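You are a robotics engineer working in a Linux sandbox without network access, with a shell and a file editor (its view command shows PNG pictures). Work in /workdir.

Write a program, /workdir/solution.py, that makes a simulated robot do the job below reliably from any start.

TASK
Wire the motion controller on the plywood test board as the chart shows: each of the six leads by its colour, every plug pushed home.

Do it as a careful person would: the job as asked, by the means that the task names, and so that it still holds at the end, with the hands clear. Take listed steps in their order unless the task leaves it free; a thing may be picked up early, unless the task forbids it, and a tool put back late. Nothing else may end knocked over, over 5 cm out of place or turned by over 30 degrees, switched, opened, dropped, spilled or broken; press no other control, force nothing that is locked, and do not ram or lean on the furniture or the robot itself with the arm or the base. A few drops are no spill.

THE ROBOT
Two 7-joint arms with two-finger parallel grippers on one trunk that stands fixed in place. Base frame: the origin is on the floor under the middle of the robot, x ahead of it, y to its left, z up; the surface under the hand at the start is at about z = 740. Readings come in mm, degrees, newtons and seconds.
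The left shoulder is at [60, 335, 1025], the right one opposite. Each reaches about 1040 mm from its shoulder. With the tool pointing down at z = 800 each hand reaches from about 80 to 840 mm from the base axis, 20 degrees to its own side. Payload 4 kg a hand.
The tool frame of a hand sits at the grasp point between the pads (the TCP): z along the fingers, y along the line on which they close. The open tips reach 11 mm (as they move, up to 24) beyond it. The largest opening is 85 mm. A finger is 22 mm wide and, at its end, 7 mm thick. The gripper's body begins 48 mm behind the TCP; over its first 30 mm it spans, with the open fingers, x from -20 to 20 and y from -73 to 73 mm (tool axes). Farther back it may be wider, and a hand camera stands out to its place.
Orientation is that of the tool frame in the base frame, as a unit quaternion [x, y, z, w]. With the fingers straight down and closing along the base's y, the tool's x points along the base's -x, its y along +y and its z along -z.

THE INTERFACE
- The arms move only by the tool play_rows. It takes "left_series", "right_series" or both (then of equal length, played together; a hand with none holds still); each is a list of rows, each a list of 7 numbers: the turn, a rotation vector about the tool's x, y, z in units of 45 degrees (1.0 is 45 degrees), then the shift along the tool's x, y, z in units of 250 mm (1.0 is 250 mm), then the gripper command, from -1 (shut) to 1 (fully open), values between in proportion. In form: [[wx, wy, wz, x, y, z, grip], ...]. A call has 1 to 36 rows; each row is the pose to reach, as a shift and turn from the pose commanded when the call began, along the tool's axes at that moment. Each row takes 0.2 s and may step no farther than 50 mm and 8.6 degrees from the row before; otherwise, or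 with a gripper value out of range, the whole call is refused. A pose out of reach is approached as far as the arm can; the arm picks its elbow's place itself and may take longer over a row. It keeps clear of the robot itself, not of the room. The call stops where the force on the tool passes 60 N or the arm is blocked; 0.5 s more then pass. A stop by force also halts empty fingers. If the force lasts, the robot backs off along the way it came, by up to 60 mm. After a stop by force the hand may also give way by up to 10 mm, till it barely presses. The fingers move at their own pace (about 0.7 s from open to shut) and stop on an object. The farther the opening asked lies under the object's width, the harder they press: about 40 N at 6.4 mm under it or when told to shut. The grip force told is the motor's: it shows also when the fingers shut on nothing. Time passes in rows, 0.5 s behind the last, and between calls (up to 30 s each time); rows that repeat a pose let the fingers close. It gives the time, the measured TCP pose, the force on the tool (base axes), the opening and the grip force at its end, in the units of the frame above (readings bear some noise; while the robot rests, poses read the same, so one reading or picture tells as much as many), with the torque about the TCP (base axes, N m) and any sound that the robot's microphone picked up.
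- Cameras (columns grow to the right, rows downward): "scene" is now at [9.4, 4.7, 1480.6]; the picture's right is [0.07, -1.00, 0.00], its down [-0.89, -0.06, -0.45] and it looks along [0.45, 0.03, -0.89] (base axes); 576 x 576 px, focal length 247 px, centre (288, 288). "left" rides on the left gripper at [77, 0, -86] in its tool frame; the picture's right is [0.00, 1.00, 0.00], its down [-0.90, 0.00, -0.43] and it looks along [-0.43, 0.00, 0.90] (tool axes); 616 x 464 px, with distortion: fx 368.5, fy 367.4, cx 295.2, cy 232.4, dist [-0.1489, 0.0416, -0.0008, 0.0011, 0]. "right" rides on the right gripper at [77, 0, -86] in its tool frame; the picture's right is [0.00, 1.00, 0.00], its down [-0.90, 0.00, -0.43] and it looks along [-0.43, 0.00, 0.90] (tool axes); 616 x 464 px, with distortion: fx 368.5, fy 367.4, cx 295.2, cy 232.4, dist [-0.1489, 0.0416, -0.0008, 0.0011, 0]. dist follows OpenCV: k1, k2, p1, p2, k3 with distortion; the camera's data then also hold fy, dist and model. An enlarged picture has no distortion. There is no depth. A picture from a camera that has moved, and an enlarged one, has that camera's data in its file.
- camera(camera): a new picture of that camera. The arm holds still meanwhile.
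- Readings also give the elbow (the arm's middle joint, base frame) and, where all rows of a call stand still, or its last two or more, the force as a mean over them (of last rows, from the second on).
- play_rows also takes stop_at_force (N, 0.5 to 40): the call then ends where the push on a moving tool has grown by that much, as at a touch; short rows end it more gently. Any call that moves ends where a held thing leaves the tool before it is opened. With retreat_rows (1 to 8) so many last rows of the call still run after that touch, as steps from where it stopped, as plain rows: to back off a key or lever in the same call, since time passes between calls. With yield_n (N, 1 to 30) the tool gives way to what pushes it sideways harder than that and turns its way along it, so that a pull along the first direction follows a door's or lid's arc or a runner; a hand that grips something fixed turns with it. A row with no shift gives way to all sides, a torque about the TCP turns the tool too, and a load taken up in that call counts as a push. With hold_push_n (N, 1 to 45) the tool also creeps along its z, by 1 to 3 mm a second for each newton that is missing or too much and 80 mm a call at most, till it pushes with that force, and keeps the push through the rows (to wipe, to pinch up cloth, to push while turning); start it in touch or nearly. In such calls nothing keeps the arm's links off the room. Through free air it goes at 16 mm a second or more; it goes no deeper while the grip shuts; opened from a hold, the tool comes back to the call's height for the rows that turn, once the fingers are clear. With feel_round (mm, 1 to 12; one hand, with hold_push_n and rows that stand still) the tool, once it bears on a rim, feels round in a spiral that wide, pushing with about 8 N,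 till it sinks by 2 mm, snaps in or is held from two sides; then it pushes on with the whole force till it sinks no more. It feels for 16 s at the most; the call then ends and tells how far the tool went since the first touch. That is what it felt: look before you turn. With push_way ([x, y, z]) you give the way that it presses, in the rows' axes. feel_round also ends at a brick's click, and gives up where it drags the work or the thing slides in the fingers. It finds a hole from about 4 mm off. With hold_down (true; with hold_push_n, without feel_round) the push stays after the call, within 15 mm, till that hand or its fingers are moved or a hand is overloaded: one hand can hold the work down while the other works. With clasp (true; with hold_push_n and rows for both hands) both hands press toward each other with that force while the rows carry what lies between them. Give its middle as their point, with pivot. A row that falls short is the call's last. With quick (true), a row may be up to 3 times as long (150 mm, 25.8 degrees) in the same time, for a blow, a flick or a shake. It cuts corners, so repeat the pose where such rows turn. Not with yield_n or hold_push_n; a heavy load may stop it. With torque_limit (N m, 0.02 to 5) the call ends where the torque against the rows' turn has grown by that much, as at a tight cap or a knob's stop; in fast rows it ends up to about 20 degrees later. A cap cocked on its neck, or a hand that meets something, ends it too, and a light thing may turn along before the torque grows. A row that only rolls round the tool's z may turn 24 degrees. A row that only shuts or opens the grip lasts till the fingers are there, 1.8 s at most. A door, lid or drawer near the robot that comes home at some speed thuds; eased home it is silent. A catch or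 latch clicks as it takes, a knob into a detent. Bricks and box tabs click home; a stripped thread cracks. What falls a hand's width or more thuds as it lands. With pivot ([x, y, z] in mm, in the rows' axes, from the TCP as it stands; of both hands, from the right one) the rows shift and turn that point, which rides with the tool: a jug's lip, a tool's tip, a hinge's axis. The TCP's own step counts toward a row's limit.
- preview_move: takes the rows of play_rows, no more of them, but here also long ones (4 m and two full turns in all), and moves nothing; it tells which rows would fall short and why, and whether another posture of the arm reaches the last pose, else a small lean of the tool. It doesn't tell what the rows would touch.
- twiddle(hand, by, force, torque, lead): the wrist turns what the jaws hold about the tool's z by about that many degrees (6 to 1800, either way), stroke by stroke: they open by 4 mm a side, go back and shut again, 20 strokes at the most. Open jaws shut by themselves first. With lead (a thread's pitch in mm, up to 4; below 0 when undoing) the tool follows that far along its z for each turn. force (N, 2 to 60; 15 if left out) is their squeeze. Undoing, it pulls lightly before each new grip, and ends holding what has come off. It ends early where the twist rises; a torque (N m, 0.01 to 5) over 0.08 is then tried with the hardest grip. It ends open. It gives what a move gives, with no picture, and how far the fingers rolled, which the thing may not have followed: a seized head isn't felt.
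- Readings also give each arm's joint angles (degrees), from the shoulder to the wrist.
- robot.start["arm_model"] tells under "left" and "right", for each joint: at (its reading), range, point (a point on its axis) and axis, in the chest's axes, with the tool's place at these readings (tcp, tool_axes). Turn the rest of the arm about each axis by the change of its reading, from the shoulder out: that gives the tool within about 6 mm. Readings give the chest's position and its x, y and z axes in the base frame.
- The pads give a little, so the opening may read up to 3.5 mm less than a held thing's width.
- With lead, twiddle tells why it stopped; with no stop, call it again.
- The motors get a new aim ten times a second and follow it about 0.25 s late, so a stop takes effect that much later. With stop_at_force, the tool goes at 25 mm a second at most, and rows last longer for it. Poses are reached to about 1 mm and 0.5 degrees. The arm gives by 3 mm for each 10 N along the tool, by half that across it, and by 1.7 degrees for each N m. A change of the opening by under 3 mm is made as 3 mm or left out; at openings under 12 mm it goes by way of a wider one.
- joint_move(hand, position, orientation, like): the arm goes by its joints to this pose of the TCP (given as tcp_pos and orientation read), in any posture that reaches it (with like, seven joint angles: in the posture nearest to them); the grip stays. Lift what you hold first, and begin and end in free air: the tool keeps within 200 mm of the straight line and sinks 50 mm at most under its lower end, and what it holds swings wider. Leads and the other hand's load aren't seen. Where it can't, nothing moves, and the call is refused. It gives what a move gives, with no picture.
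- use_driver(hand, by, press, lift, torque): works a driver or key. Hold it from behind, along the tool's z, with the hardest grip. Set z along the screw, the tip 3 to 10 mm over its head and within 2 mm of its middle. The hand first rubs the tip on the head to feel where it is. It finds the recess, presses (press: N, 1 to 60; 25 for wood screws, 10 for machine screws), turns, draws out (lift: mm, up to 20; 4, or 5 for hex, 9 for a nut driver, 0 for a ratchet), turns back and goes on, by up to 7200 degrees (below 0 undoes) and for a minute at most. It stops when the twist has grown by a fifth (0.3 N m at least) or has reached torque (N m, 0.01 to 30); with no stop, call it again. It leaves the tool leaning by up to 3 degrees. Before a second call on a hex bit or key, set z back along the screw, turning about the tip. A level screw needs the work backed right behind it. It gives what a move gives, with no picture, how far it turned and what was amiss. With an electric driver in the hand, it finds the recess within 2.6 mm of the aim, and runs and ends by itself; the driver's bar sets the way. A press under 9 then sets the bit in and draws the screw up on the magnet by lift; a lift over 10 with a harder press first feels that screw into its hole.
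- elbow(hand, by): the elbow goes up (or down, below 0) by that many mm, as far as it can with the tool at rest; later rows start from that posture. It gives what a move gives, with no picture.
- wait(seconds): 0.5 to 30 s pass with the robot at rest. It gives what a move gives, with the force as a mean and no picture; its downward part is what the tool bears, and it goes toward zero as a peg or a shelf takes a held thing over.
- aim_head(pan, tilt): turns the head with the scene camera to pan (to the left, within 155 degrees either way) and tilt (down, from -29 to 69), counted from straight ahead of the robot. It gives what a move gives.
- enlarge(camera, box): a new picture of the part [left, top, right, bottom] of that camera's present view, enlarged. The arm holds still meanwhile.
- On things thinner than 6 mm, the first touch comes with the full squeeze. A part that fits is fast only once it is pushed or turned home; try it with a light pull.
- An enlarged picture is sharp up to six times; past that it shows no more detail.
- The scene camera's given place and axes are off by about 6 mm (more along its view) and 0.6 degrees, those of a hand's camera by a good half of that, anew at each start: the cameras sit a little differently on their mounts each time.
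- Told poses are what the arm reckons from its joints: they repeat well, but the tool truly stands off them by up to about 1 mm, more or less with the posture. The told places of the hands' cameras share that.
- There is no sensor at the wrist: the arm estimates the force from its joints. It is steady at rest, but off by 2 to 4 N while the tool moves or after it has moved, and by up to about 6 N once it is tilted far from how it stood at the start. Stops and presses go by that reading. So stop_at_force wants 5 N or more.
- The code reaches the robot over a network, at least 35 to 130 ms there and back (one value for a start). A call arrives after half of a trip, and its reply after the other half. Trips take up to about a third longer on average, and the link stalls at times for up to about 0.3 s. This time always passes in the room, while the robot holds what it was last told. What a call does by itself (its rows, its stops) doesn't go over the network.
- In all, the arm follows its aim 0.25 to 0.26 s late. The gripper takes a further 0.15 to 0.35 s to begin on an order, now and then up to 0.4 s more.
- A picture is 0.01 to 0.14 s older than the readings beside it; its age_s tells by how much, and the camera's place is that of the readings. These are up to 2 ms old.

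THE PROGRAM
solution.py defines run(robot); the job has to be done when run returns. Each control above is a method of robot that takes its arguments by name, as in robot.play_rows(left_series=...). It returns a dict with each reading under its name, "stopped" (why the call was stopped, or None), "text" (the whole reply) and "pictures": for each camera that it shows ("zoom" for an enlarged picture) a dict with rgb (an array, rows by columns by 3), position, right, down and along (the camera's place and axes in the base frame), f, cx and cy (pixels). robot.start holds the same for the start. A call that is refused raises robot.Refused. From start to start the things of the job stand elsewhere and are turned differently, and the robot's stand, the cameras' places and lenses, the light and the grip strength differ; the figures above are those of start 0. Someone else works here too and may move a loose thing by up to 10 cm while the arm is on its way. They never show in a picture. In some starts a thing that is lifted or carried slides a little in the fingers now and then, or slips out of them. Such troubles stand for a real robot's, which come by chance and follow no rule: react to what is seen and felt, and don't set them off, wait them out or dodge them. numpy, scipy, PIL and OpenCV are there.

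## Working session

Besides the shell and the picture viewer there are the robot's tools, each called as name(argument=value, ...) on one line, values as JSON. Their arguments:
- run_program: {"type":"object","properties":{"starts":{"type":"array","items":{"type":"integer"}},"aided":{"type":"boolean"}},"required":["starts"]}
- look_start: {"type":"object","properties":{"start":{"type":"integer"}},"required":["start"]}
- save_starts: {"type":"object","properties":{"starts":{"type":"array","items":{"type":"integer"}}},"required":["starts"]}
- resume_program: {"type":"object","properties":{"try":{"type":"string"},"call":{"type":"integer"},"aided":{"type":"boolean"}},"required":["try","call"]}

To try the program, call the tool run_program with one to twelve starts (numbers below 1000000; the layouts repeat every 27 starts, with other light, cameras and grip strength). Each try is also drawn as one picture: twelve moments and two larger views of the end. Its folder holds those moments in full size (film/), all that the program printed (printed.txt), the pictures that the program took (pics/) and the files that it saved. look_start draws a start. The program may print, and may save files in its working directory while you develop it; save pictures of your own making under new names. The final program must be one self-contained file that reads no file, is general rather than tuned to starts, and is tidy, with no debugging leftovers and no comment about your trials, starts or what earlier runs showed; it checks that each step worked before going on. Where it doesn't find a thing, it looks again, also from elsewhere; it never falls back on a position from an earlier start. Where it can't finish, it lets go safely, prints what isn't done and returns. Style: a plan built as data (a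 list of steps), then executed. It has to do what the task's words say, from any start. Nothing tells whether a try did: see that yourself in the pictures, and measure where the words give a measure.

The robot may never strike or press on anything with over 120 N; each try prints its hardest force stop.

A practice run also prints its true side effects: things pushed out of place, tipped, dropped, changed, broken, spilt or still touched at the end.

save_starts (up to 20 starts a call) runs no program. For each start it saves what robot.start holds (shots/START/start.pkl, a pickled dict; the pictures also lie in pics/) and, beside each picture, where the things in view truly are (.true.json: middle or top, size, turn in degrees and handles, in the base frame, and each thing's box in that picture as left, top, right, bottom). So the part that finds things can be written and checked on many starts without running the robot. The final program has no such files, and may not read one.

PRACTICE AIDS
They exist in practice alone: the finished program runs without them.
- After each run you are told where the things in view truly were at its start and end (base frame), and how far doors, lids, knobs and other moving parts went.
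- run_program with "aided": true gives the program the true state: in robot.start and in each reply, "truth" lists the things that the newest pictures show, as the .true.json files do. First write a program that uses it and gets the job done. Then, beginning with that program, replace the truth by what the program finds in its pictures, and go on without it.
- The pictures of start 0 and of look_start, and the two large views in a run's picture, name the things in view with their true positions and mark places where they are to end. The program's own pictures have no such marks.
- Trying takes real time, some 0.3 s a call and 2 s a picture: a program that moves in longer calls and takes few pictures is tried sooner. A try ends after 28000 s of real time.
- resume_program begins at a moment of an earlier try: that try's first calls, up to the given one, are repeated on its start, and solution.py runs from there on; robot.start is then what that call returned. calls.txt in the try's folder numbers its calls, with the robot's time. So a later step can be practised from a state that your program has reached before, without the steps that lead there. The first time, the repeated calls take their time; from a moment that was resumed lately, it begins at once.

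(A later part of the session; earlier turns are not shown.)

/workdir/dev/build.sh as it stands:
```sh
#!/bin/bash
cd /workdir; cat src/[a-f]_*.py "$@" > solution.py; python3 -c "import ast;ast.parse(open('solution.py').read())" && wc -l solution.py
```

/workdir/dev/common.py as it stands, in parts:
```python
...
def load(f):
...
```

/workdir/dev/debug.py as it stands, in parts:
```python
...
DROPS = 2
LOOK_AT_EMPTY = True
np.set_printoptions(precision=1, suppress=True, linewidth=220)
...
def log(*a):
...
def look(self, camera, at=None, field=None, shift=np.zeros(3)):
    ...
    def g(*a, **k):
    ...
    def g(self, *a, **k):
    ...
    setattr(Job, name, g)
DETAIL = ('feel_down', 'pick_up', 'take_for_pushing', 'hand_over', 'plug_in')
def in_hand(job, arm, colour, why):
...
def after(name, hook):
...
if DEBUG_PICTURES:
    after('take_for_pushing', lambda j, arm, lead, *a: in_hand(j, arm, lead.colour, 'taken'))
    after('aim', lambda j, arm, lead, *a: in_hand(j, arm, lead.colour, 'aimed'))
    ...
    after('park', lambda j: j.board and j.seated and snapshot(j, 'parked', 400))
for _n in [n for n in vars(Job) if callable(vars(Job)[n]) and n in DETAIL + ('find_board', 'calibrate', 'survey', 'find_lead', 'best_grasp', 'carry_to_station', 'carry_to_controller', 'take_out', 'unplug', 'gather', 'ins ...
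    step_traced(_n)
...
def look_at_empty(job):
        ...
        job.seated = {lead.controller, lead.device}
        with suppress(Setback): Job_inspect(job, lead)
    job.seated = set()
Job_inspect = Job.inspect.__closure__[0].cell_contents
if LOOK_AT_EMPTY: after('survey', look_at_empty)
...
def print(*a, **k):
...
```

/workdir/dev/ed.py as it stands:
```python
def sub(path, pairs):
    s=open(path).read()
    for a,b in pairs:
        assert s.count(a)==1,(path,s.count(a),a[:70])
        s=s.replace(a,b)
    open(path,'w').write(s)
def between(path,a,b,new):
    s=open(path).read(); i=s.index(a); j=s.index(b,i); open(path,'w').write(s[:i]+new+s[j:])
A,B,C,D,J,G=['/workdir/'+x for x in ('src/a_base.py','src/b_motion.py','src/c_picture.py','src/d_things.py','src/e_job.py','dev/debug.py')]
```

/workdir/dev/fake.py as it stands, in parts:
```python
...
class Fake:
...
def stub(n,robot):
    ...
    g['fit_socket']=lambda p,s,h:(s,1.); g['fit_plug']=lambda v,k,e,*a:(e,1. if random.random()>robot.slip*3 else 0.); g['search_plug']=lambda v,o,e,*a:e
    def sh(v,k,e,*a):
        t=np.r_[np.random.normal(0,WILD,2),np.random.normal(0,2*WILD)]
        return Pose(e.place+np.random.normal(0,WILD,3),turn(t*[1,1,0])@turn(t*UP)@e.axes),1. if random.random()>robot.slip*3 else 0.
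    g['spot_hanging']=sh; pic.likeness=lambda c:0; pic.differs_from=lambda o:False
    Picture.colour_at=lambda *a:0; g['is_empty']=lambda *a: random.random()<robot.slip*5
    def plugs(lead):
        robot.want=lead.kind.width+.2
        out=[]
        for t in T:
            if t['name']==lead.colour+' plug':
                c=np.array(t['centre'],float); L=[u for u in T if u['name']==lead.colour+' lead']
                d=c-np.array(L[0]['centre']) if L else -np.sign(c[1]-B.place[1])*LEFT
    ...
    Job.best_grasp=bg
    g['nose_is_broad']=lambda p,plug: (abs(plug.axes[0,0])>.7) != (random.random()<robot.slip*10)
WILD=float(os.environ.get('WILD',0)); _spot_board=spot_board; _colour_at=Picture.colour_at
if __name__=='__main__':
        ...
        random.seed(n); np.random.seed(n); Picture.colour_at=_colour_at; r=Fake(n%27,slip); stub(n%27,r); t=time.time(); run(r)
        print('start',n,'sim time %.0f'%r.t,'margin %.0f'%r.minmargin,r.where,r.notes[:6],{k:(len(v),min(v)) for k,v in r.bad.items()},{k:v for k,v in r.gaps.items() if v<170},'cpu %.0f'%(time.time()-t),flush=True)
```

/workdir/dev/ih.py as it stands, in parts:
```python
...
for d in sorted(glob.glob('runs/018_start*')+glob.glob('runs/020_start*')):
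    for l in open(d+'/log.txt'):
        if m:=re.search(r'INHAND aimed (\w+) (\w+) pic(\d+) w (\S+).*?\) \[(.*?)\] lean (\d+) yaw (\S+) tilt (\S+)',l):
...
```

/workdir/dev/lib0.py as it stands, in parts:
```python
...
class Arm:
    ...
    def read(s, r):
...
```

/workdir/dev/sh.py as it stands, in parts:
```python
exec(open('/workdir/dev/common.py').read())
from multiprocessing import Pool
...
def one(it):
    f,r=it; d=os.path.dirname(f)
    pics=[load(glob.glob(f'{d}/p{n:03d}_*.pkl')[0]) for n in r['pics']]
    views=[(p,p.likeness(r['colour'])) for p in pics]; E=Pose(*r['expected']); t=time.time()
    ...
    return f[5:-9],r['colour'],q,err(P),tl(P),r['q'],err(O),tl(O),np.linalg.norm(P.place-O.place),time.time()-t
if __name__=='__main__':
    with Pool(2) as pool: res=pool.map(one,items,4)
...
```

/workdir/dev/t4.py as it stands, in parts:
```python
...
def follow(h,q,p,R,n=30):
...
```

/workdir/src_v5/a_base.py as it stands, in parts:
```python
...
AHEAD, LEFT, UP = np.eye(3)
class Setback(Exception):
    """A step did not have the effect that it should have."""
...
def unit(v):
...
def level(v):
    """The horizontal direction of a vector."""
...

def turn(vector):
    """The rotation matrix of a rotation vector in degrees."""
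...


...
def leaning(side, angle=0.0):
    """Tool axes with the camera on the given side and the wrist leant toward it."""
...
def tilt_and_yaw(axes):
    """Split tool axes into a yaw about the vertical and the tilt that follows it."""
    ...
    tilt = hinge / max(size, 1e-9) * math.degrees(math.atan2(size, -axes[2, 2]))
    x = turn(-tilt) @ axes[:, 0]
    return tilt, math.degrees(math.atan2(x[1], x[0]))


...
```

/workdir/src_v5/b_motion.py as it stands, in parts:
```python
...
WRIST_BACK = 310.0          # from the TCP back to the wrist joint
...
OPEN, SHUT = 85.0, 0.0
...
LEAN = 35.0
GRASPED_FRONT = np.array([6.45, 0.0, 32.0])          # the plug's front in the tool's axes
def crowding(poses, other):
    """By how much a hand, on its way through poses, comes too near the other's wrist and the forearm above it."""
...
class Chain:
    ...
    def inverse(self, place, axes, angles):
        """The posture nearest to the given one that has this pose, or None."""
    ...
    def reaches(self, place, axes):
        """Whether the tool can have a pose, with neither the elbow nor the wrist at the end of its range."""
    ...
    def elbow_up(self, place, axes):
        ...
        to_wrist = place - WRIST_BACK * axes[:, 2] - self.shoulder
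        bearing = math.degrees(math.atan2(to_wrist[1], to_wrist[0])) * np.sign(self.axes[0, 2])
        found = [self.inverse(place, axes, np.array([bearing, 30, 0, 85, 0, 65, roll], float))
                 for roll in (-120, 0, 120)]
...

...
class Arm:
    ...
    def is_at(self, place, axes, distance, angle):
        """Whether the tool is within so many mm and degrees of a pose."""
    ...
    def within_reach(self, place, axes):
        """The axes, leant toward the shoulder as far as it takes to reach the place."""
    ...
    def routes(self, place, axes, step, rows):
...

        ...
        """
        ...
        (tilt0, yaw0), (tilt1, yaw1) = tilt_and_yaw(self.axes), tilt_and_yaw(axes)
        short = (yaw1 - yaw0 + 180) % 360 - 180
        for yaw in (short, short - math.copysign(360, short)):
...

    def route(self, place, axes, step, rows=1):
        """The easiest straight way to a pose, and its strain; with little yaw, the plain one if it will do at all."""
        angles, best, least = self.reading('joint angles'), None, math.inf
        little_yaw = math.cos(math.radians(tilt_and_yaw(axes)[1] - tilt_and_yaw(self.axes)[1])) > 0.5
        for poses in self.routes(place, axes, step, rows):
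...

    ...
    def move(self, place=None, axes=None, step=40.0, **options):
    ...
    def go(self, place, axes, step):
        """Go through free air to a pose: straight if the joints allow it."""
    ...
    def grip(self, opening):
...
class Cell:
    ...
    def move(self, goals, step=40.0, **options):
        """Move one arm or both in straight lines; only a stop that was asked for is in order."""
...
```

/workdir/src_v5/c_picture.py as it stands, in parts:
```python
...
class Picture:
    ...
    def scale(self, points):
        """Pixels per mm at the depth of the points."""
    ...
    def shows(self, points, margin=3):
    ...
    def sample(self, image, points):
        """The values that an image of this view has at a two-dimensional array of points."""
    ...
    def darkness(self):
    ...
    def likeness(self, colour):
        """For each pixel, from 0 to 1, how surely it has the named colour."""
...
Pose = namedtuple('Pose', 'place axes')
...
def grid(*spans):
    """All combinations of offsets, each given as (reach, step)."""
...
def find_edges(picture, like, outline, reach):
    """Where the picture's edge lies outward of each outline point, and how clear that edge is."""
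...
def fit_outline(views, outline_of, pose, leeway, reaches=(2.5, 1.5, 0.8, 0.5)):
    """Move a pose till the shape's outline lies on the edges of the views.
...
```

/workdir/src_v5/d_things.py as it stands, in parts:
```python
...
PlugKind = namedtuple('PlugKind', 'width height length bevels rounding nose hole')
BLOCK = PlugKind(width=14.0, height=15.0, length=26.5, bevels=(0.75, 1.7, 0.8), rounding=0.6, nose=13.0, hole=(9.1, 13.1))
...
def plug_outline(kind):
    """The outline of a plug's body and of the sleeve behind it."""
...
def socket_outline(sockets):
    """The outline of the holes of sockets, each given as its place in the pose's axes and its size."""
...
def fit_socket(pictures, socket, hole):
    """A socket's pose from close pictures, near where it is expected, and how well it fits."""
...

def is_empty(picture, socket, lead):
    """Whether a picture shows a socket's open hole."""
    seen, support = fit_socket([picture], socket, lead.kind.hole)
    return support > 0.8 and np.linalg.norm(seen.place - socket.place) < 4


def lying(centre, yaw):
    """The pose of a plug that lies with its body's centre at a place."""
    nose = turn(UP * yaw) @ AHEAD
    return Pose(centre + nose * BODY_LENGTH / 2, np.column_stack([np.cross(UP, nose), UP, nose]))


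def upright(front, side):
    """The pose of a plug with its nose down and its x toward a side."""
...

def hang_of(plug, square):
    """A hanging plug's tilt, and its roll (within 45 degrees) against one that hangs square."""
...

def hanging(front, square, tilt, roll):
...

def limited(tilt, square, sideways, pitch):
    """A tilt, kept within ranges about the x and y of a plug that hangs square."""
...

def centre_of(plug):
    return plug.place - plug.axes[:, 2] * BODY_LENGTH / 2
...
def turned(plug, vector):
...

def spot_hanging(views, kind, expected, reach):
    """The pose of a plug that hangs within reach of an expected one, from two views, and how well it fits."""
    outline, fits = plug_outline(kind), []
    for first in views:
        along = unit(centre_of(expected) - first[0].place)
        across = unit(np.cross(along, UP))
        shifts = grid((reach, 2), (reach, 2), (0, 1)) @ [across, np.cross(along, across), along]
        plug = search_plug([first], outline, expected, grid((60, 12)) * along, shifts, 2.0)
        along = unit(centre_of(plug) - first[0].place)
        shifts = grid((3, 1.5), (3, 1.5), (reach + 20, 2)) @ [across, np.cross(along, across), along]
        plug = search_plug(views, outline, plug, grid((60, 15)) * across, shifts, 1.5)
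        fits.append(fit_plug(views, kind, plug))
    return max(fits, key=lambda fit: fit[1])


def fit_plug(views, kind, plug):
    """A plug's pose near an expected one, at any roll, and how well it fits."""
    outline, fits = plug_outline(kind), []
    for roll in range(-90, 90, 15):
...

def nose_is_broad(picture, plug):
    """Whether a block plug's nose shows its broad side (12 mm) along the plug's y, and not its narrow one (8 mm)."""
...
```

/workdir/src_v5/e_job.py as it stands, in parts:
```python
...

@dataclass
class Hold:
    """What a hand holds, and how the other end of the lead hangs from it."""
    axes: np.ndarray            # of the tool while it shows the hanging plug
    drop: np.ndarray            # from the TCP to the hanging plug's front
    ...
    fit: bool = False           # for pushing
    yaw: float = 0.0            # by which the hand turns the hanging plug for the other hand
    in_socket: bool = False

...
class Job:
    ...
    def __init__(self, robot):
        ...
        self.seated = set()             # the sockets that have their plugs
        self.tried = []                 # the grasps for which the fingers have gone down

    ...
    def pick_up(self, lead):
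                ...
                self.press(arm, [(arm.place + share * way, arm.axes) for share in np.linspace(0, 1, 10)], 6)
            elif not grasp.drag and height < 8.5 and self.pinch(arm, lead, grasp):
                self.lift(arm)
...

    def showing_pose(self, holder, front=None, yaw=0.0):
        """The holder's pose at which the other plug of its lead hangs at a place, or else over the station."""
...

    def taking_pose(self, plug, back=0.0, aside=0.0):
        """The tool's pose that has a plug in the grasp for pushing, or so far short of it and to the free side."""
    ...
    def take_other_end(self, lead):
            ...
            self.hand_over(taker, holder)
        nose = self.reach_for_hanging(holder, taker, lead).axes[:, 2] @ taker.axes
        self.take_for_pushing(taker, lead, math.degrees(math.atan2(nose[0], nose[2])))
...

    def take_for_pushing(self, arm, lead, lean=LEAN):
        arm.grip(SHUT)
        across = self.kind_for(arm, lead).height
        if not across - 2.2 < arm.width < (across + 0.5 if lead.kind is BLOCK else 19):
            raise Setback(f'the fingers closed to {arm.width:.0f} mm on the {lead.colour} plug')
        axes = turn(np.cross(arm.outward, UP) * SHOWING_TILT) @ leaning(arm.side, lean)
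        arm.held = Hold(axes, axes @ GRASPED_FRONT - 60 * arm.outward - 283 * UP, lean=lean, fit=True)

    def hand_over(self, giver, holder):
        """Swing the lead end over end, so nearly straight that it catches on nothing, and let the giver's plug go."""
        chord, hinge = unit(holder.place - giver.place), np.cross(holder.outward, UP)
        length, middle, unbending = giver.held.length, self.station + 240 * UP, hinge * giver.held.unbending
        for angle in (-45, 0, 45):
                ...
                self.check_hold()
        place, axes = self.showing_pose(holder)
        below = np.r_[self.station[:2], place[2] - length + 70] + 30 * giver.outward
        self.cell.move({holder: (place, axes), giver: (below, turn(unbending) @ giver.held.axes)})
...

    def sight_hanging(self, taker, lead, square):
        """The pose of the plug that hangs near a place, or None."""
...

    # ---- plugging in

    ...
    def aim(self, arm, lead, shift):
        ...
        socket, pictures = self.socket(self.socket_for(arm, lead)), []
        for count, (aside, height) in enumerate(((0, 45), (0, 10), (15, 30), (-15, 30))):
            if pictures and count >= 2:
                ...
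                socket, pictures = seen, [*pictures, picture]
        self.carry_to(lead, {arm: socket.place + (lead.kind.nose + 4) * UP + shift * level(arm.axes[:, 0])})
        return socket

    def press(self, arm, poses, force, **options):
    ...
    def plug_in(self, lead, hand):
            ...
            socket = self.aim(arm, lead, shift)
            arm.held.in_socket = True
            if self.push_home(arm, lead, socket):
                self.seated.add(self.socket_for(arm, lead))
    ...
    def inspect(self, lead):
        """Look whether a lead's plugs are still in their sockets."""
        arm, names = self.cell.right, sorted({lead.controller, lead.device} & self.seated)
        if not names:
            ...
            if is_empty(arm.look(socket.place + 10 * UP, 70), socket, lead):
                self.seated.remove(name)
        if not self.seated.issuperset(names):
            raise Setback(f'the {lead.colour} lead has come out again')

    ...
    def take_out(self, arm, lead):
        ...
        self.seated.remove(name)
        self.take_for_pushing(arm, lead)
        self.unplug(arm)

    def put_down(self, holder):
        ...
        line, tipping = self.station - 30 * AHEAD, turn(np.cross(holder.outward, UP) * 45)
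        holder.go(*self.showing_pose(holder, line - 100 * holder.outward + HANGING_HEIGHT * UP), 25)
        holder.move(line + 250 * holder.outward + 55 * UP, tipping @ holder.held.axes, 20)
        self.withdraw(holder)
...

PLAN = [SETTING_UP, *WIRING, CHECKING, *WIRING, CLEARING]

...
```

```bash
cd /workdir; cat > /tmp/e.py <<'E'
exec(open('/workdir/dev/ed.py').read())
sub(A,[('''def turn(vector):''','''def bearing(v):
    """The angle of a vector about the vertical."""
    return math.degrees(math.atan2(v[1], v[0]))


def wrapped(angle):
    return (angle + 180) % 360 - 180


def turn(vector):'''),
('''    x = turn(-tilt) @ axes[:, 0]
    return tilt, math.degrees(math.atan2(x[1], x[0]))''','''    return tilt, bearing(turn(-tilt) @ axes[:, 0])''')])
sub(B,[('''        bearing = math.degrees(math.atan2(to_wrist[1], to_wrist[0])) * np.sign(self.axes[0, 2])
        found = [self.inverse(place, axes, np.array([bearing, 30''','''        first = bearing(to_wrist) * np.sign(self.axes[0, 2])
        found = [self.inverse(place, axes, np.array([first, 30'''),
('short = (yaw1 - yaw0 + 180) % 360 - 180','short = wrapped(yaw1 - yaw0)'),
('little_yaw = math.cos(math.radians(tilt_and_yaw(axes)[1] - tilt_and_yaw(self.axes)[1])) > 0.5',
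 'little_yaw = abs(wrapped(tilt_and_yaw(axes)[1] - tilt_and_yaw(self.axes)[1])) < 60')])

between(D,'def is_empty(','def lying(','''def is_empty(picture, socket, lead):
    """Whether a picture shows a socket's open hole within its metal rim."""
    seen, support = fit_socket([picture], socket, lead.kind.hole)
    rim = socket_outline([(np.zeros(3), lead.kind.hole)])(picture, seen)
    hole, metal = picture.sample(picture.darkness(), rim.points + np.multiply.outer([-1.0, 0.35], rim.outward))
    return support > 0.7 and np.percentile(np.abs(hole - metal), 25) > 0.8 and np.linalg.norm(seen.place - socket.place) < 4


''')
between(D,'def hang_of(','def centre_of(','''def rolled(plug, angle):
    """A plug's pose turned about its nose."""
    return Pose(plug.place, plug.axes @ turn(UP * angle))


def flanks(plug):
    """A plug's pose with each of its flanks in turn as its x."""
    return [rolled(plug, angle) for angle in (0, 90, 180, 270)]


def roll_of(plug, side):
    """By how much a hanging plug's x is turned away from a side."""
    return wrapped(tilt_and_yaw(plug.axes)[1] - bearing(side))


def tilt_of(plug):
    """A hanging plug's tilt about its own axes: sideways, in pitch, and none about its nose."""
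    return tilt_and_yaw(plug.axes)[0] @ plug.axes


def followed(plug, limits):
    """A hanging plug's pose with no more tilt than a hand may follow."""
    tilt = tilt_of(plug)
    return Pose(plug.place, plug.axes @ turn(-tilt) @ turn(np.clip(tilt, *limits)))


def misfit(plug, limits):
    """By how much a hanging plug is tilted farther than the hand follows and the grasp makes up for."""
    tilt = tilt_of(plug)
    return np.linalg.norm(tilt - np.clip(tilt, *np.add(limits, [(-8, -12, -1), (8, 8, 1)])))


''')
between(D,'def spot_hanging(','def fit_plug(','''def spot_hanging(views, kind, expected, reach):
    """The pose of a plug that hangs within reach of an expected one, and how well it fits the views."""
    shifts, votes = grid(*[(reach, 2.5)] * 3), 1.0
    points = (centre_of(expected) + shifts).reshape(round(len(shifts) ** (1 / 3)), -1, 3)
    for picture, like in views:
        narrow, wide = (cv2.GaussianBlur(like, (0, 0), mm * picture.scale(expected.place)) for mm in (3.5, 12))
        votes = np.minimum(votes, (picture.sample(narrow - wide, points) * picture.shows(points)).ravel())
    tilts, fits = [tilt for tilt in grid((75, 15), (75, 15), (0, 1)) if np.linalg.norm(tilt) < 80], []
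    while len(fits) < 3 and not any(support > 0.8 for _, support in fits):
        shift = shifts[votes.argmax()]
        votes[np.linalg.norm(shifts - shift, axis=1) < 25] = -1
        plug = search_plug(views, plug_outline(kind), Pose(expected.place + shift, expected.axes), tilts,
                           grid(*[(8, 2)] * 3), 1.5)
        fits.append(fit_plug(views, kind, plug))
    return max(fits, key=lambda fit: fit[1])


''')
s=open(D).read(); s=s[:s.index('def nose_is_broad(')]+'''def nose_is_broad(views, plug):
    """Whether a block plug's nose has its broad side (12 mm) along the plug's y, and not its narrow one (8 mm)."""
    offsets, nose, evidence = np.arange(-9, 9.01, 0.25), plug.axes[:, 2], 0.0
    for picture, _ in views:
        across = np.cross(unit(plug.place - picture.place), nose)
        points = plug.place + offsets[:, None] * unit(across) + np.arange(4, 9.1, 0.5)[:, None, None] * nose
        slope = np.linalg.norm(np.gradient(np.log(picture.sample(picture.rgb, points) + 5).mean(0), axis=0), axis=1)
        halves = np.array([[4, 6], [6, 4]]) @ np.abs(unit(across) @ plug.axes[:, :2])
        broad, narrow = (sum(slope[np.abs(offsets - s * half) < 0.7].max() for s in (-1, 1)) for half in halves)
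        evidence += (broad - narrow) / (broad + narrow + 1e-6) * max(0.0, np.linalg.norm(across) - 0.5)
    return evidence > 0
'''
open(D,'w').write(s)

sub(J,[('''    yaw: float = 0.0            # by which the hand turns the hanging plug for the other hand
''',''),
('''

@dataclass
class Hold:''','''
# The least and the most tilt of a hanging plug that a hand follows: close over the table, and high up.
LOW_TILTS, HIGH_TILTS = ((-15, -18, 0), (28, 2, 0)), ((-60, -55, 0), (60, 2, 0))
TRUNK_FRONT = 130.0         # which a wrist has to stay ahead of


@dataclass
class Hold:'''),
('''        self.tried = [] ''','''        self.checked = set()            # of these, the ones seen so since a lead was last handled
        self.tried = [] '''),
("not grasp.drag and height < 8.5 and","not grasp.drag and height < lead.kind.height - 3 and"),
('''if not across - 2.2 < arm.width < (across + 0.5 if lead.kind is BLOCK else 19):''',
 '''if not (abs(arm.width - across) < 0.6 if lead.kind is BLOCK else across - 2.2 < arm.width < 19):'''),
('''self.showing_pose(holder, line - 100 * holder.outward + HANGING_HEIGHT * UP)''','''self.showing_pose(holder, line - 150 * holder.outward + HANGING_HEIGHT * UP)'''),
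('line + 250 * holder.outward','line + 190 * holder.outward'),
('''        place, axes = self.showing_pose(holder)
''','''        place, axes = self.showing_pose(holder, self.station + HANGING_HEIGHT * UP)
'''),
('((0, 45), (0, 10), (15, 30), (-15, 30))','((0, 45), (0, 16), (15, 30), (-15, 30))'),
('''        self.carry_to(lead, {arm: socket.place + (lead.kind.nose + 4) * UP + shift * level(arm.axes[:, 0])})
        return socket
''','''        front = socket.place + (lead.kind.nose + 4) * UP + shift * level(arm.axes[:, 0])
        arm.held.in_socket = True
        touched = arm.move(*self.pushing_pose(arm, lead, front), step=2, stop_at_force=8)['stopped']
        self.check_hold()
        if touched:
            arm.held.fit = False
            raise Setback(f'the plug has slid out too far in the {arm.hand} hand')
        return socket
'''),
('''            arm.held.in_socket = True
            if self.push_home''','''            if self.push_home'''),
('''sorted({lead.controller, lead.device} & self.seated)''','''sorted({lead.controller, lead.device} & self.seated - self.checked)'''),
('''                self.seated.remove(name)
        if not self.seated.issuperset''','''                self.seated.remove(name)
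            self.checked.add(name)
        if not self.seated.issuperset'''),
('''        with suppress(Setback):
            self.check_hold()
        for arm''','''        self.checked.clear()
        with suppress(Setback):
            self.check_hold()
        for arm'''),
('PLAN = [SETTING_UP, *WIRING, CHECKING, *WIRING, CLEARING]','PLAN = [SETTING_UP, *WIRING, CHECKING, *WIRING, CHECKING, *WIRING, CLEARING]'),
])
between(J,'    def showing_pose(','    def taking_pose(','''    def showing_pose(self, holder, front, yaw=None):
        """The holder's pose at which the other plug of its lead hangs at a place; with a yaw, upright and so turned."""
        axes, drop = holder.held.axes, holder.held.drop
        if yaw is not None:
            axes, drop = turn(UP * yaw) @ leaning(axes[:, 0]), turn(UP * yaw) @ drop
        return front - drop, holder.within_reach(front - drop, axes)

''')
between(J,'        nose = self.reach_for_hanging','    def take_for_pushing(','''        if not (self.take_low(holder, taker, lead) or self.take_high(holder, taker, lead)):
            self.put_down(holder)
            raise Setback(f'the {lead.colour} plug does not hang so that it can be taken')

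''')
between(J,'    def sight_hanging(','    # ---- plugging in','''    def views(self, arm, lead, poses, at, field, settle=False):
        """Enlarged pictures of a place from several poses, each with the likeness of its pixels to a lead."""
        pictures = []
        for pose in poses:
            arm.move(*pose, step=30)
            pictures.append(self.look_when_still(arm, at, field) if settle and not pictures else arm.look(at, field))
        return [(picture, picture.likeness(lead.colour)) for picture in pictures]

    def show(self, holder, taker, lead, square, poses, field, yaw=None):
        """Hang the plug at a place and look for it from the taker's poses; gives its pose, or None."""
        holder.go(*self.showing_pose(holder, square.place, yaw), 20)
        place, axes = poses[0]
        taker.opening = OPEN
        if not taker.is_at(place, axes, 160, 75):
            self.travel(taker, self.over_table(place + 230 * taker.outward, 300), axes)
        views = self.views(taker, lead, poses, centre_of(square), field, settle=True)
        plug, support = spot_hanging(views, self.kind_for(taker, lead), square, 0.4 * field)
        drop = plug.place - holder.place
        if support < 0.55 or not (self.on_bare_table(plug.place) and np.hypot(*drop[:2]) < 140 and 200 < -drop[2] < 400):
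            return None
        holder.held.drop = drop @ turn(UP * (yaw or 0))
        return plug

    def look_closely(self, taker, lead, plug, poses):
        """A hanging plug's exact pose, once for each flank that the taker may have toward its camera."""
        kind, views = self.kind_for(taker, lead), self.views(taker, lead, poses, centre_of(plug), 70)
        plug, support = fit_plug(views, kind, plug)
        if support < 0.55:
            return []
        if lead.kind is not BLOCK:
            return flanks(plug)
        return flanks(plug)[0 if nose_is_broad(views, plug) == (kind.height > kind.width) else 1::2]

    def can_take(self, taker, plug, back, aside=0.0):
        place, axes = self.taking_pose(plug, back, aside)
        return taker.chain.reaches(place, axes) and place[0] - WRIST_BACK * axes[0, 2] > TRUNK_FRONT

    def take_low(self, holder, taker, lead):
        """Take the plug close over the station, if it hangs about straight and square; tells whether it did."""
        def squarest(plugs):
            plug = min(plugs, key=lambda plug: abs(roll_of(plug, taker.side)))
            roll = roll_of(plug, taker.side)
            grasped = rolled(plug, roll - np.clip(roll, -25, 25))
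            if (not misfit(grasped, LOW_TILTS) and (abs(roll) < 30 or lead.kind is not BLOCK)
                    and self.can_take(taker, followed(grasped, LOW_TILTS), 50)):
                return grasped
            return None

        square = upright(self.station + HANGING_HEIGHT * UP, taker.side)
        for _ in range(3):
            plug = self.show(holder, taker, lead, square, [self.taking_pose(square, 110, aside) for aside in (0, 80)], 200)
            if plug is None or misfit(plug, np.multiply(LOW_TILTS, 2)):
                return False
            if np.abs(plug.place - square.place - 10 * UP).max() < 30:
                break
        else:
            return False
        if not (grasped := squarest(flanks(plug))):
            return False
        facing = followed(grasped, (0, 0))
        asides = 55 if self.can_take(taker, facing, 50, 55) else -55, 0
        plugs = self.look_closely(taker, lead, plug, [self.taking_pose(facing, 50, aside) for aside in asides])
        grasped = plugs and squarest(plugs)
        return bool(grasped) and self.close_in(taker, lead, plugs[0], followed(grasped, LOW_TILTS), 50)

    def take_high(self, holder, taker, lead):
        """Hang the plug high up, turn it till the taker can follow its tilt, and take it; tells whether it did."""
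        front, yaw = self.over_table([min(self.station[0], 430), 120 * holder.outward[1]], 130), 0.0
        looks = [leaning(taker.outward + math.tan(math.radians(angle)) * AHEAD, 50) for angle in (-20, 12, 45)]
        poses = [(front - axes @ [25, 0, 175], axes) for axes in looks]
        self.withdraw(taker)
        for _ in range(5):
            plug = self.show(holder, taker, lead, upright(front, taker.outward), poses, 260, yaw)
            if plug is None:
                return False
            if plugs := self.look_closely(taker, lead, plug, poses[::-1]):
                plug, change = self.easiest_turn(holder, taker, plugs, front, yaw)
                grasped = followed(plug, HIGH_TILTS)
                if (not change and np.linalg.norm(plug.place - front) < 40 and self.can_take(taker, grasped, 80)
                        and self.close_in(taker, lead, plug, grasped, 80)):
                    taker.move(taker.place + 90 * taker.outward + 80 * UP, leaning(taker.outward, LEAN), 20)
                    holder.move(holder.place, holder.within_reach(holder.place, holder.held.axes))
                    self.check_hold()
                    return True
                yaw += change
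            taker.move(taker.place - 80 * taker.axes[:, 2], step=25)
        return False

    def easiest_turn(self, holder, taker, plugs, front, yaw):
        """Of a hanging plug's poses, the easiest to take, and by how much the holder has to turn it first."""
        choices = []
        for plug in plugs:
            place, axes = self.taking_pose(followed(plug, HIGH_TILTS))
            exact = wrapped(bearing(taker.outward) - bearing(-axes[:, 2]))
            for change in (0,) if abs(exact) < 14 else (exact, exact - 9, exact + 9):
                poses, strain = holder.route(*self.showing_pose(holder, front, yaw + change), 20)
                taking = Pose(front + turn(UP * change) @ (place - plug.place), turn(UP * change) @ axes)
                cost = (10 * misfit(plug, HIGH_TILTS) + max(0.0, -tilt_of(plug)[1] - 25) + strain / 50
                        + crowding(poses[-1:], taking) + 10 * bool(change) + abs(change - exact) / 5)
                choices.append((cost, plug, change))
        return min(choices, key=lambda choice: choice[0])[1:]

    def close_in(self, taker, lead, plug, grasped, back):
        """Set the open fingers round a plug, and shut them if it is then seen between them; tells whether it was."""
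        taker.move(*self.taking_pose(grasped, back), step=15)
        outline, shift = plug_outline(self.kind_for(taker, lead)), np.zeros(3)
        for _ in range(2):
            taker.move(*self.taking_pose(Pose(grasped.place + shift, grasped.axes)), step=15)
            picture = taker.look(centre_of(plug), 70)
            seen = search_plug([(picture, picture.likeness(lead.colour))], outline, plug, [np.zeros(3)],
                               grid((20, 0.5), (20, 0.5)) @ picture.axes[:, :2].T, 1.0)
            if np.linalg.norm(seen.place - plug.place - shift) < 2.5:
                nose = plug.axes[:, 2] @ taker.axes
                self.take_for_pushing(taker, lead, math.degrees(math.atan2(nose[0], nose[2])))
                return True
            shift = seen.place - plug.place
            if np.linalg.norm(shift) > 7:
                break
        return False

''')
sub(G,[("'reach_for_hanging', 'aim', 'unbend',","'take_low', 'take_high', 'easiest_turn', 'close_in', 'aim',"),
("DETAIL = ('feel_down',","DETAIL = ('easiest_turn', 'close_in', 'feel_down',"),("LOOK_AT_EMPTY = True","LOOK_AT_EMPTY = False")])
E
python3 /tmp/e.py && dev/build.sh dev/debug.py
cat > dev/nb.py <<'E'
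exec(open('/workdir/dev/common.py').read())
import re
src=open('src_v5/d_things.py').read(); exec(src[src.index('def nose_is_broad'):].replace('nose_is_broad','old_broad'))
exec(src[src.index('def hang_of'):src.index('def limited')])
s=open('src/d_things.py').read(); exec(s[s.index('def nose_is_broad'):].replace('evidence > 0','evidence'))
ev=[]
for f in sorted(glob.glob('runs/020*/f*_plug.pkl')+glob.glob('runs/018*/f*_plug.pkl')):
    r=pickle.load(open(f,'rb'))
    if r['args'] or r['colour'] not in ('red','green','blue') or r['q']<0.55: continue
    d=os.path.dirname(f); fs=[glob.glob(f'{d}/p{n:03d}_*.pkl')[0] for n in r['pics']]; pics=[load(x) for x in fs]
    P=Pose(*r['result']); sq=upright(P.place,LEFT if 'left' in fs[0] else -AHEAD); P=hanging(P.place,sq,*hang_of(P,sq))
    o=old_broad(pics[-1],P); e=nose_is_broad([(p,0) for p in pics],P); ev.append(e*(1 if o else -1))
    if ev[-1]<0.1: print(f,o,'%.2f'%e,hang_of(P,sq))
print(len(ev),np.percentile(ev,[0,5,25,50,100]))
E
python3 dev/nb.py
```

```text
1652 solution.py
runs/018_start19/f154_plug.pkl False -0.08 (array([-3.87, -1.81,  0.  ]), -11.862598339634971)
runs/020_start14/f238_plug.pkl False 0.03 (array([-3.49, -1.92,  0.  ]), -11.796318308966406)
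runs/020_start14/f269_plug.pkl False -0.08 (array([-2.03, -2.42,  0.  ]), -15.484715459664145)
runs/020_start22/f229_plug.pkl True 0.00 (array([-30.87,  10.11,   0.  ]), -21.078695537575143)
runs/020_start22/f239_plug.pkl True 0.07 (array([ -0.98, -18.6 ,   0.  ]), -3.925846408704075)
runs/020_start22/f244_plug.pkl False 0.04 (array([-18.88,   1.25,   0.  ]), -5.860212414221991)
runs/020_start9/f312_plug.pkl False 0.08 (array([ -4.79, -15.52,   0.  ]), 2.922886556057051)
runs/020_start9/f317_plug.pkl False 0.07 (array([ -4.75, -15.44,   0.  ]), 2.7412516976168604)
runs/020_start9/f324_plug.pkl False 0.09 (array([ -4.34, -16.07,   0.  ]), 2.9214019523778347)
runs/020_start9/f329_plug.pkl False -0.02 (array([ -4.95, -15.38,   0.  ]), 2.1358489068541076)
runs/020_start9/f360_plug.pkl False 0.09 (array([-14.99,   3.08,   0.  ]), 2.282491124228642)
132 [-0.09  0.01  0.3   0.55  0.79]
```

```bash
cd /workdir; python3 dev/pk.py out/a.png 4 0.5 runs/018_start19/p15{3,4}_*.pkl runs/020_start14/p26{8,9}_*.pkl runs/020_start9/p32{8,9}_*.pkl runs/020_start22/p22{8,9}_*.pkl runs/020_start22/p23{8,9}_*.pkl runs/020_start22/p24{3,4}_*.pkl
```

```text
(no output)
```

View /workdir/out/a.png

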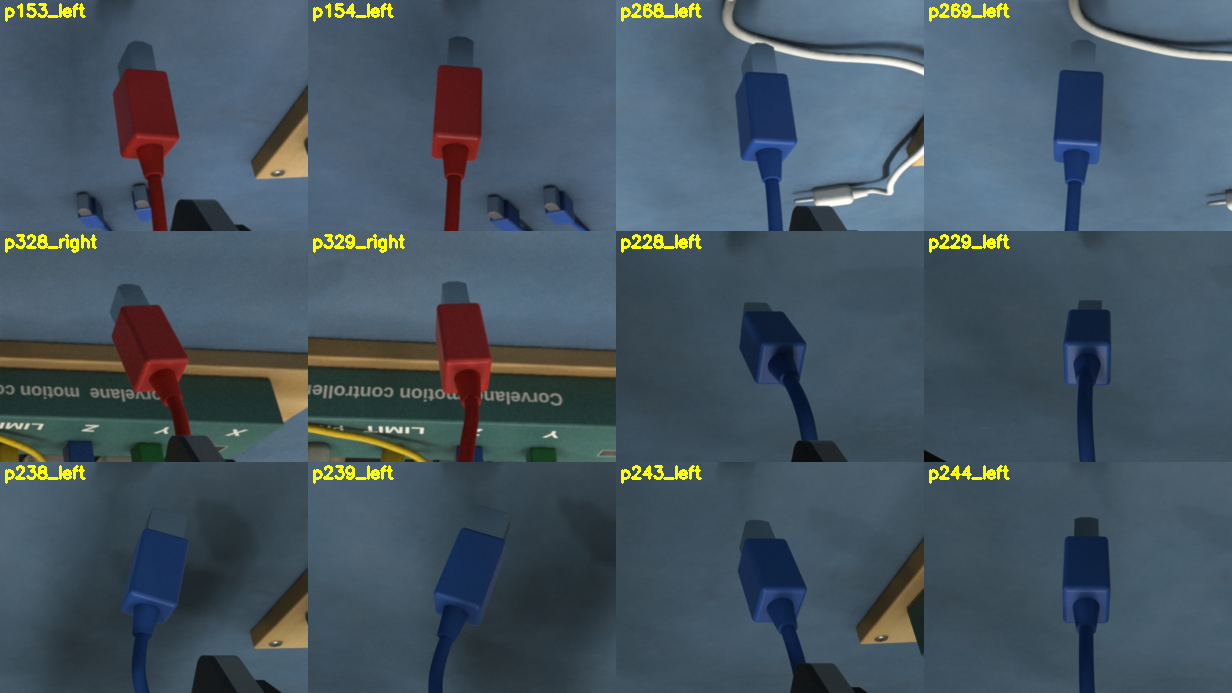

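```bash
cd /workdir; cat > dev/nb2.py <<'E'
exec(open('/workdir/dev/common.py').read())
from multiprocessing import Pool
src=open('src_v5/d_things.py').read(); exec(src[src.index('def nose_is_broad'):].replace('nose_is_broad','old_broad'))
exec(src[src.index('def hang_of'):src.index('def limited')])
def one(f):
    r=pickle.load(open(f,'rb'))
    if r['args'] or r['colour'] not in ('red','green','blue') or r['q']<0.55: return
    d=os.path.dirname(f); fs=[glob.glob(f'{d}/p{n:03d}_*.pkl')[0] for n in r['pics']]; pics=[load(x) for x in fs]
    views=[(p,p.likeness(r['colour'])) for p in pics]
    P=Pose(*r['result']); sq=upright(P.place,LEFT if 'left' in fs[0] else -AHEAD); P=hanging(P.place,sq,*hang_of(P,sq))
    o=old_broad(pics[-1],P); out=[]
    outline=plug_outline(BLOCK); res=[]
    for X in (P,rolled(P,90)):
        X,q=fit_outline(views,outline,X,[3,3,3,8,8,8],(1.5,1.0,0.8,0.8))
        e=[];w=[]
        for p,l in views:
            O=outline(p,X); off,cl,_=find_edges(p,l,O,1.0); k=np.abs(O.outward@X.axes[:,2])<0.3
            e.append(off[k]); w.append(cl[k])
        e,w=np.concatenate(e),np.concatenate(w)>0.3
        res.append((q,np.minimum(np.abs(e[w]),0.6).mean(),np.minimum(np.abs(e[w]-np.median(e[w])),0.6).mean()))
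    sg=1 if o else -1
    return f,o,sg*(res[0][0]-res[1][0]),sg*(res[1][1]-res[0][1]),sg*(res[1][2]-res[0][2]),res
if __name__=='__main__':
    with Pool(2) as pool: R=[r for r in pool.map(one,sorted(glob.glob('runs/020*/f*_plug.pkl')+glob.glob('runs/018*/f*_plug.pkl'))) if r]
    for k in (2,3,4): print(np.percentile([r[k] for r in R],[0,2,5,10,25,50,100]))
    for r in R:
        if r[3]<0.02: print(r[0],r[1],np.array(r[2:5]),np.array(r[5]).ravel())
E
python3 dev/nb2.py | head -40
```

```text
[-0.34 -0.04  0.06  0.09  0.13  0.24  0.44]
[-0.18 -0.05 -0.02  0.01  0.04  0.13  0.24]
[-0.19 -0.04 -0.02  0.01  0.04  0.13  0.24]
runs/018_start13/f100_plug.pkl True [ 0.05 -0.04 -0.04] [0.78 0.08 0.08 0.72 0.05 0.05]
runs/018_start13/f124_plug.pkl False [0.2  0.01 0.01] [0.63 0.1  0.09 0.83 0.09 0.08]
runs/018_start13/f129_plug.pkl True [0.14 0.   0.  ] [0.94 0.06 0.06 0.8  0.06 0.06]
runs/018_start22/f147_plug.pkl False [ 0.17 -0.02 -0.03] [0.51 0.2  0.19 0.68 0.22 0.22]
runs/020_start11/f137_plug.pkl True [-0.09 -0.06 -0.05] [0.58 0.18 0.16 0.67 0.11 0.11]
runs/020_start22/f210_plug.pkl True [0.09 0.01 0.01] [0.9  0.07 0.07 0.81 0.08 0.08]
runs/020_start22/f229_plug.pkl True [-0.34 -0.18 -0.19] [0.64 0.25 0.25 0.98 0.06 0.06]
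runs/020_start26/f301_plug.pkl True [ 0.15 -0.02 -0.02] [0.85 0.14 0.13 0.7  0.12 0.12]
runs/020_start26/f358_plug.pkl True [0.09 0.01 0.02] [0.79 0.15 0.14 0.7  0.16 0.16]
runs/020_start9/f155_plug.pkl True [ 0.   -0.02 -0.03] [0.7  0.18 0.18 0.69 0.15 0.15]
runs/020_start9/f182_plug.pkl True [0.09 0.02 0.02] [0.94 0.1  0.09 0.85 0.12 0.11]
runs/020_start9/f228_plug.pkl True [-0.06 -0.08 -0.1 ] [0.7  0.18 0.18 0.76 0.1  0.09]
runs/020_start9/f233_plug.pkl False [ 0.15 -0.02 -0.02] [0.44 0.14 0.14 0.59 0.16 0.16]
runs/020_start9/f312_plug.pkl False [ 0.2 -0.  -0. ] [0.66 0.16 0.16 0.86 0.16 0.16]
runs/020_start9/f317_plug.pkl False [0.21 0.01 0.01] [0.62 0.19 0.19 0.83 0.17 0.17]
runs/020_start9/f324_plug.pkl False [0.19 0.01 0.01] [0.63 0.19 0.19 0.82 0.18 0.18]
runs/020_start9/f334_plug.pkl False [0.22 0.01 0.03] [0.69 0.18 0.18 0.92 0.17 0.16]
runs/020_start9/f355_plug.pkl True [ 0.05 -0.01 -0.03] [0.82 0.14 0.14 0.78 0.14 0.12]
```

```bash
cd /workdir; cat > dev/nb3.py <<'E'
exec(open('/workdir/dev/common.py').read())
src=open('src_v5/d_things.py').read(); exec(src[src.index('def nose_is_broad'):].replace('nose_is_broad','old_broad'))
exec(src[src.index('def hang_of'):src.index('def limited')])
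n=0
for f in sorted(glob.glob('runs/020*/f*_plug.pkl')+glob.glob('runs/01[578]*/f*_plug.pkl')):
    r=pickle.load(open(f,'rb'))
    if r['args'] or r['colour'] not in ('red','green','blue') or r['q']<0.55: continue
    d=os.path.dirname(f); fs=[glob.glob(f'{d}/p{n:03d}_*.pkl')[0] for n in r['pics']]; pic=load(fs[-1])
    P=Pose(*r['result']); K=PlugKind(*r['kind']); n+=1
    Q=hanging(P.place,sq:=upright(P.place,LEFT if 'left' in fs[0] else -AHEAD),*hang_of(P,sq))
    body_ok=abs(Q.axes[:,0]@P.axes[:,0])>0.7; nose_ok=old_broad(pic,Q)==(K.height>K.width)
    if body_ok!=nose_ok:
        L=open(d+'/log.txt').read(); i=L.index(f'fit_plug {r["pics"]}'); j=L.find('INHAND',i)
        print(f,'body',body_ok,'nose',nose_ok,'q %.2f'%r['q'],L[i:j].count('spot_hanging'),L[j:j+45])
print(n)
E
python3 dev/nb3.py
```

```text
runs/015_start1/f043_plug.pkl body True nose False q 0.67 0 
runs/015_start3/f059_plug.pkl body True nose False q 0.59 1 
runs/015_start5/f055_plug.pkl body True nose False q 0.90 0 
runs/020_start11/f137_plug.pkl body False nose True q 0.68 0 INHAND taken right green pic139 w 15.1 true c
runs/020_start22/f229_plug.pkl body True nose False q 0.98 3 INHAND taken left blue pic246 w 13.9 true cen
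runs/020_start9/f228_plug.pkl body True nose False q 0.78 1 INHAND taken left red pic235 w 13.9 true cent
155
```

```bash
cd /workdir; cat > /tmp/e.py <<'E'
exec(open('/workdir/dev/ed.py').read())
s=open(D).read(); s=s[:s.index('def nose_is_broad(')].rstrip()+'\n'; open(D,'w').write(s)
between(J,'        kind, views = self.kind_for(taker, lead), self.views(','    def can_take(','''        plug, support = fit_plug(self.views(taker, lead, poses, centre_of(plug), 70), self.kind_for(taker, lead), plug)
        return flanks(plug)[::2 if lead.kind is BLOCK else 1] if support > 0.55 else []

''')
between(J,'    def take_for_pushing(','    def hand_over(','''    def take_for_pushing(self, arm, lead, lean=LEAN):
        """Shut the fingers on a plug; tells whether they have it by the right flanks, and else opens them again."""
        opening, across = arm.opening, self.kind_for(arm, lead).height
        arm.grip(SHUT)
        if abs(arm.width - across) < 0.6 if lead.kind is BLOCK else across - 2.2 < arm.width < 19:
            axes = turn(np.cross(arm.outward, UP) * SHOWING_TILT) @ leaning(arm.side, lean)
            arm.held = Hold(axes, axes @ GRASPED_FRONT - 60 * arm.outward - 283 * UP, lean=lean, fit=True)
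        else:
            arm.grip(opening)
        return bool(arm.held)

''')
sub(J,[('''                self.take_for_pushing(taker, lead, math.degrees(math.atan2(nose[0], nose[2])))
                return True
''','''                return self.take_for_pushing(taker, lead, math.degrees(math.atan2(nose[0], nose[2])))
'''),
('''        self.take_for_pushing(arm, lead)
        self.unplug(arm)''','''        if not self.take_for_pushing(arm, lead):
            raise Setback(f'the fingers find no plug in {name}')
        self.unplug(arm)'''),
('''if it is then seen between them; tells whether it was."""''','''if it is seen between them; tells whether they hold it."""'''),
('''def fit_plug(views, kind, plug):
    """A plug's pose near an expected one, at any roll, and how well it fits."""''','''def fit_plug(views, kind, plug):
    """A plug's pose near an expected one, at any roll, and how well it fits."""''')][:3])
sub(G,[("after('take_for_pushing', lambda j, arm, lead, *a: in_hand(","after('take_for_pushing', lambda j, arm, lead, *a: arm.held and in_hand(")])
s=open('dev/fake.py').read()
s=s.replace("""    g['nose_is_broad']=lambda p,plug: (abs(plug.axes[0,0])>.7) != (random.random()<robot.slip*10)\n""","")
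i=s.index("    def sh(v,k,e,*a):"); j=s.index("    g['spot_hanging']=sh")
s=s[:i]+'''    def sh(v,k,e,*a):
        f=sys._getframe(1).f_locals; holder=f['holder']; H=holder.held
        if not hasattr(H,'true'):
            t=np.r_[np.random.normal(0,WILD,2),np.random.normal(0,2*WILD)]; t[:2]*=min(1,70/(np.linalg.norm(t[:2])+1e-9))
            H.true=(H.drop+np.random.normal(0,WILD/2,3),turn(t*[1,1,0])@turn(t*UP)@leaning(f['taker'].side)); robot.count['hang']+=1
        spin=turn(UP*(f['yaw'] or 0)); robot.count['low' if f['yaw'] is None else 'high']+=1
        return Pose(holder.place+spin@H.true[0],spin@H.true[1]),1. if random.random()>robot.slip*3 else 0.
    def tfp(self,arm,lead,*a):
        robot.want=self.kind_for(arm,lead).height; return _tfp(self,arm,lead,*a)
    Job.take_for_pushing=tfp; robot.count=__import__('collections').Counter()
'''+s[j:]
s=s.replace("_spot_board=spot_board;","_spot_board=spot_board; _tfp=Job.take_for_pushing;").replace("'cpu %.0f'%(time.time()-t)","dict(r.count),'cpu %.0f'%(time.time()-t)")
open('dev/fake.py','w').write(s)
E
python3 /tmp/e.py && dev/build.sh dev/debug.py; (python3 dev/fake.py 0 0 3 9 | cut -c1-400) & (WILD=35 python3 dev/fake.py 0 1 5 9 14 | cut -c1-600); wait
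```

```text
1637 solution.py
start 0 sim time 766 margin 7 ('left', 6, array([ 572.,  318., 1170.])) [] {} {} {'hang': 12, 'low': 12} cpu 5
start 3 sim time 773 margin 3 ('left', 6, array([ 590.,  250., 1170.])) [] {} {} {'hang': 12, 'low': 12} cpu 5
start 9 sim time 761 margin 7 ('left', 6, array([ 594.,  404., 1170.])) [] {} {} {'hang': 12, 'low': 12} cpu 4
start 1 sim time 1382 margin 2 ('left', 6, array([ 431.,   50., 1241.])) [] {('left', 6, 'show'): (5, 2), ('left', 6, 'take_high'): (6, 2)} {'views': 169, 'hand_over': 146, 'carry_to': 137} {'hang': 12, 'low': 12, 'high': 18} cpu 12
start 5 sim time 1397 margin 2 ('left', 6, array([ 448.,  156., 1233.])) [] {('left', 6, 'show'): (5, 2), ('left', 6, 'take_high'): (9, 2)} {'close_in': 165, 'take_for_pushing': 165, 'hand_over': 149, 'carry_to': 151} {'hang': 12, 'low': 13, 'high': 19} cpu 12
start 9 sim time 1335 margin 4 ('right', 6, array([ 467., -128., 1260.])) [] {} {'views': 146, 'carry_to': 141} {'hang': 12, 'low': 16, 'high': 16} cpu 11
start 14 sim time 1554 margin 2 ('right', 7, array([ 366., -174., 1222.])) [] {('right', 7, 'show'): (1, 2)} {'take_high': 164, 'hand_over': 157, 'carry_to': 126} {'hang': 12, 'low': 13, 'high': 24} cpu 13
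```

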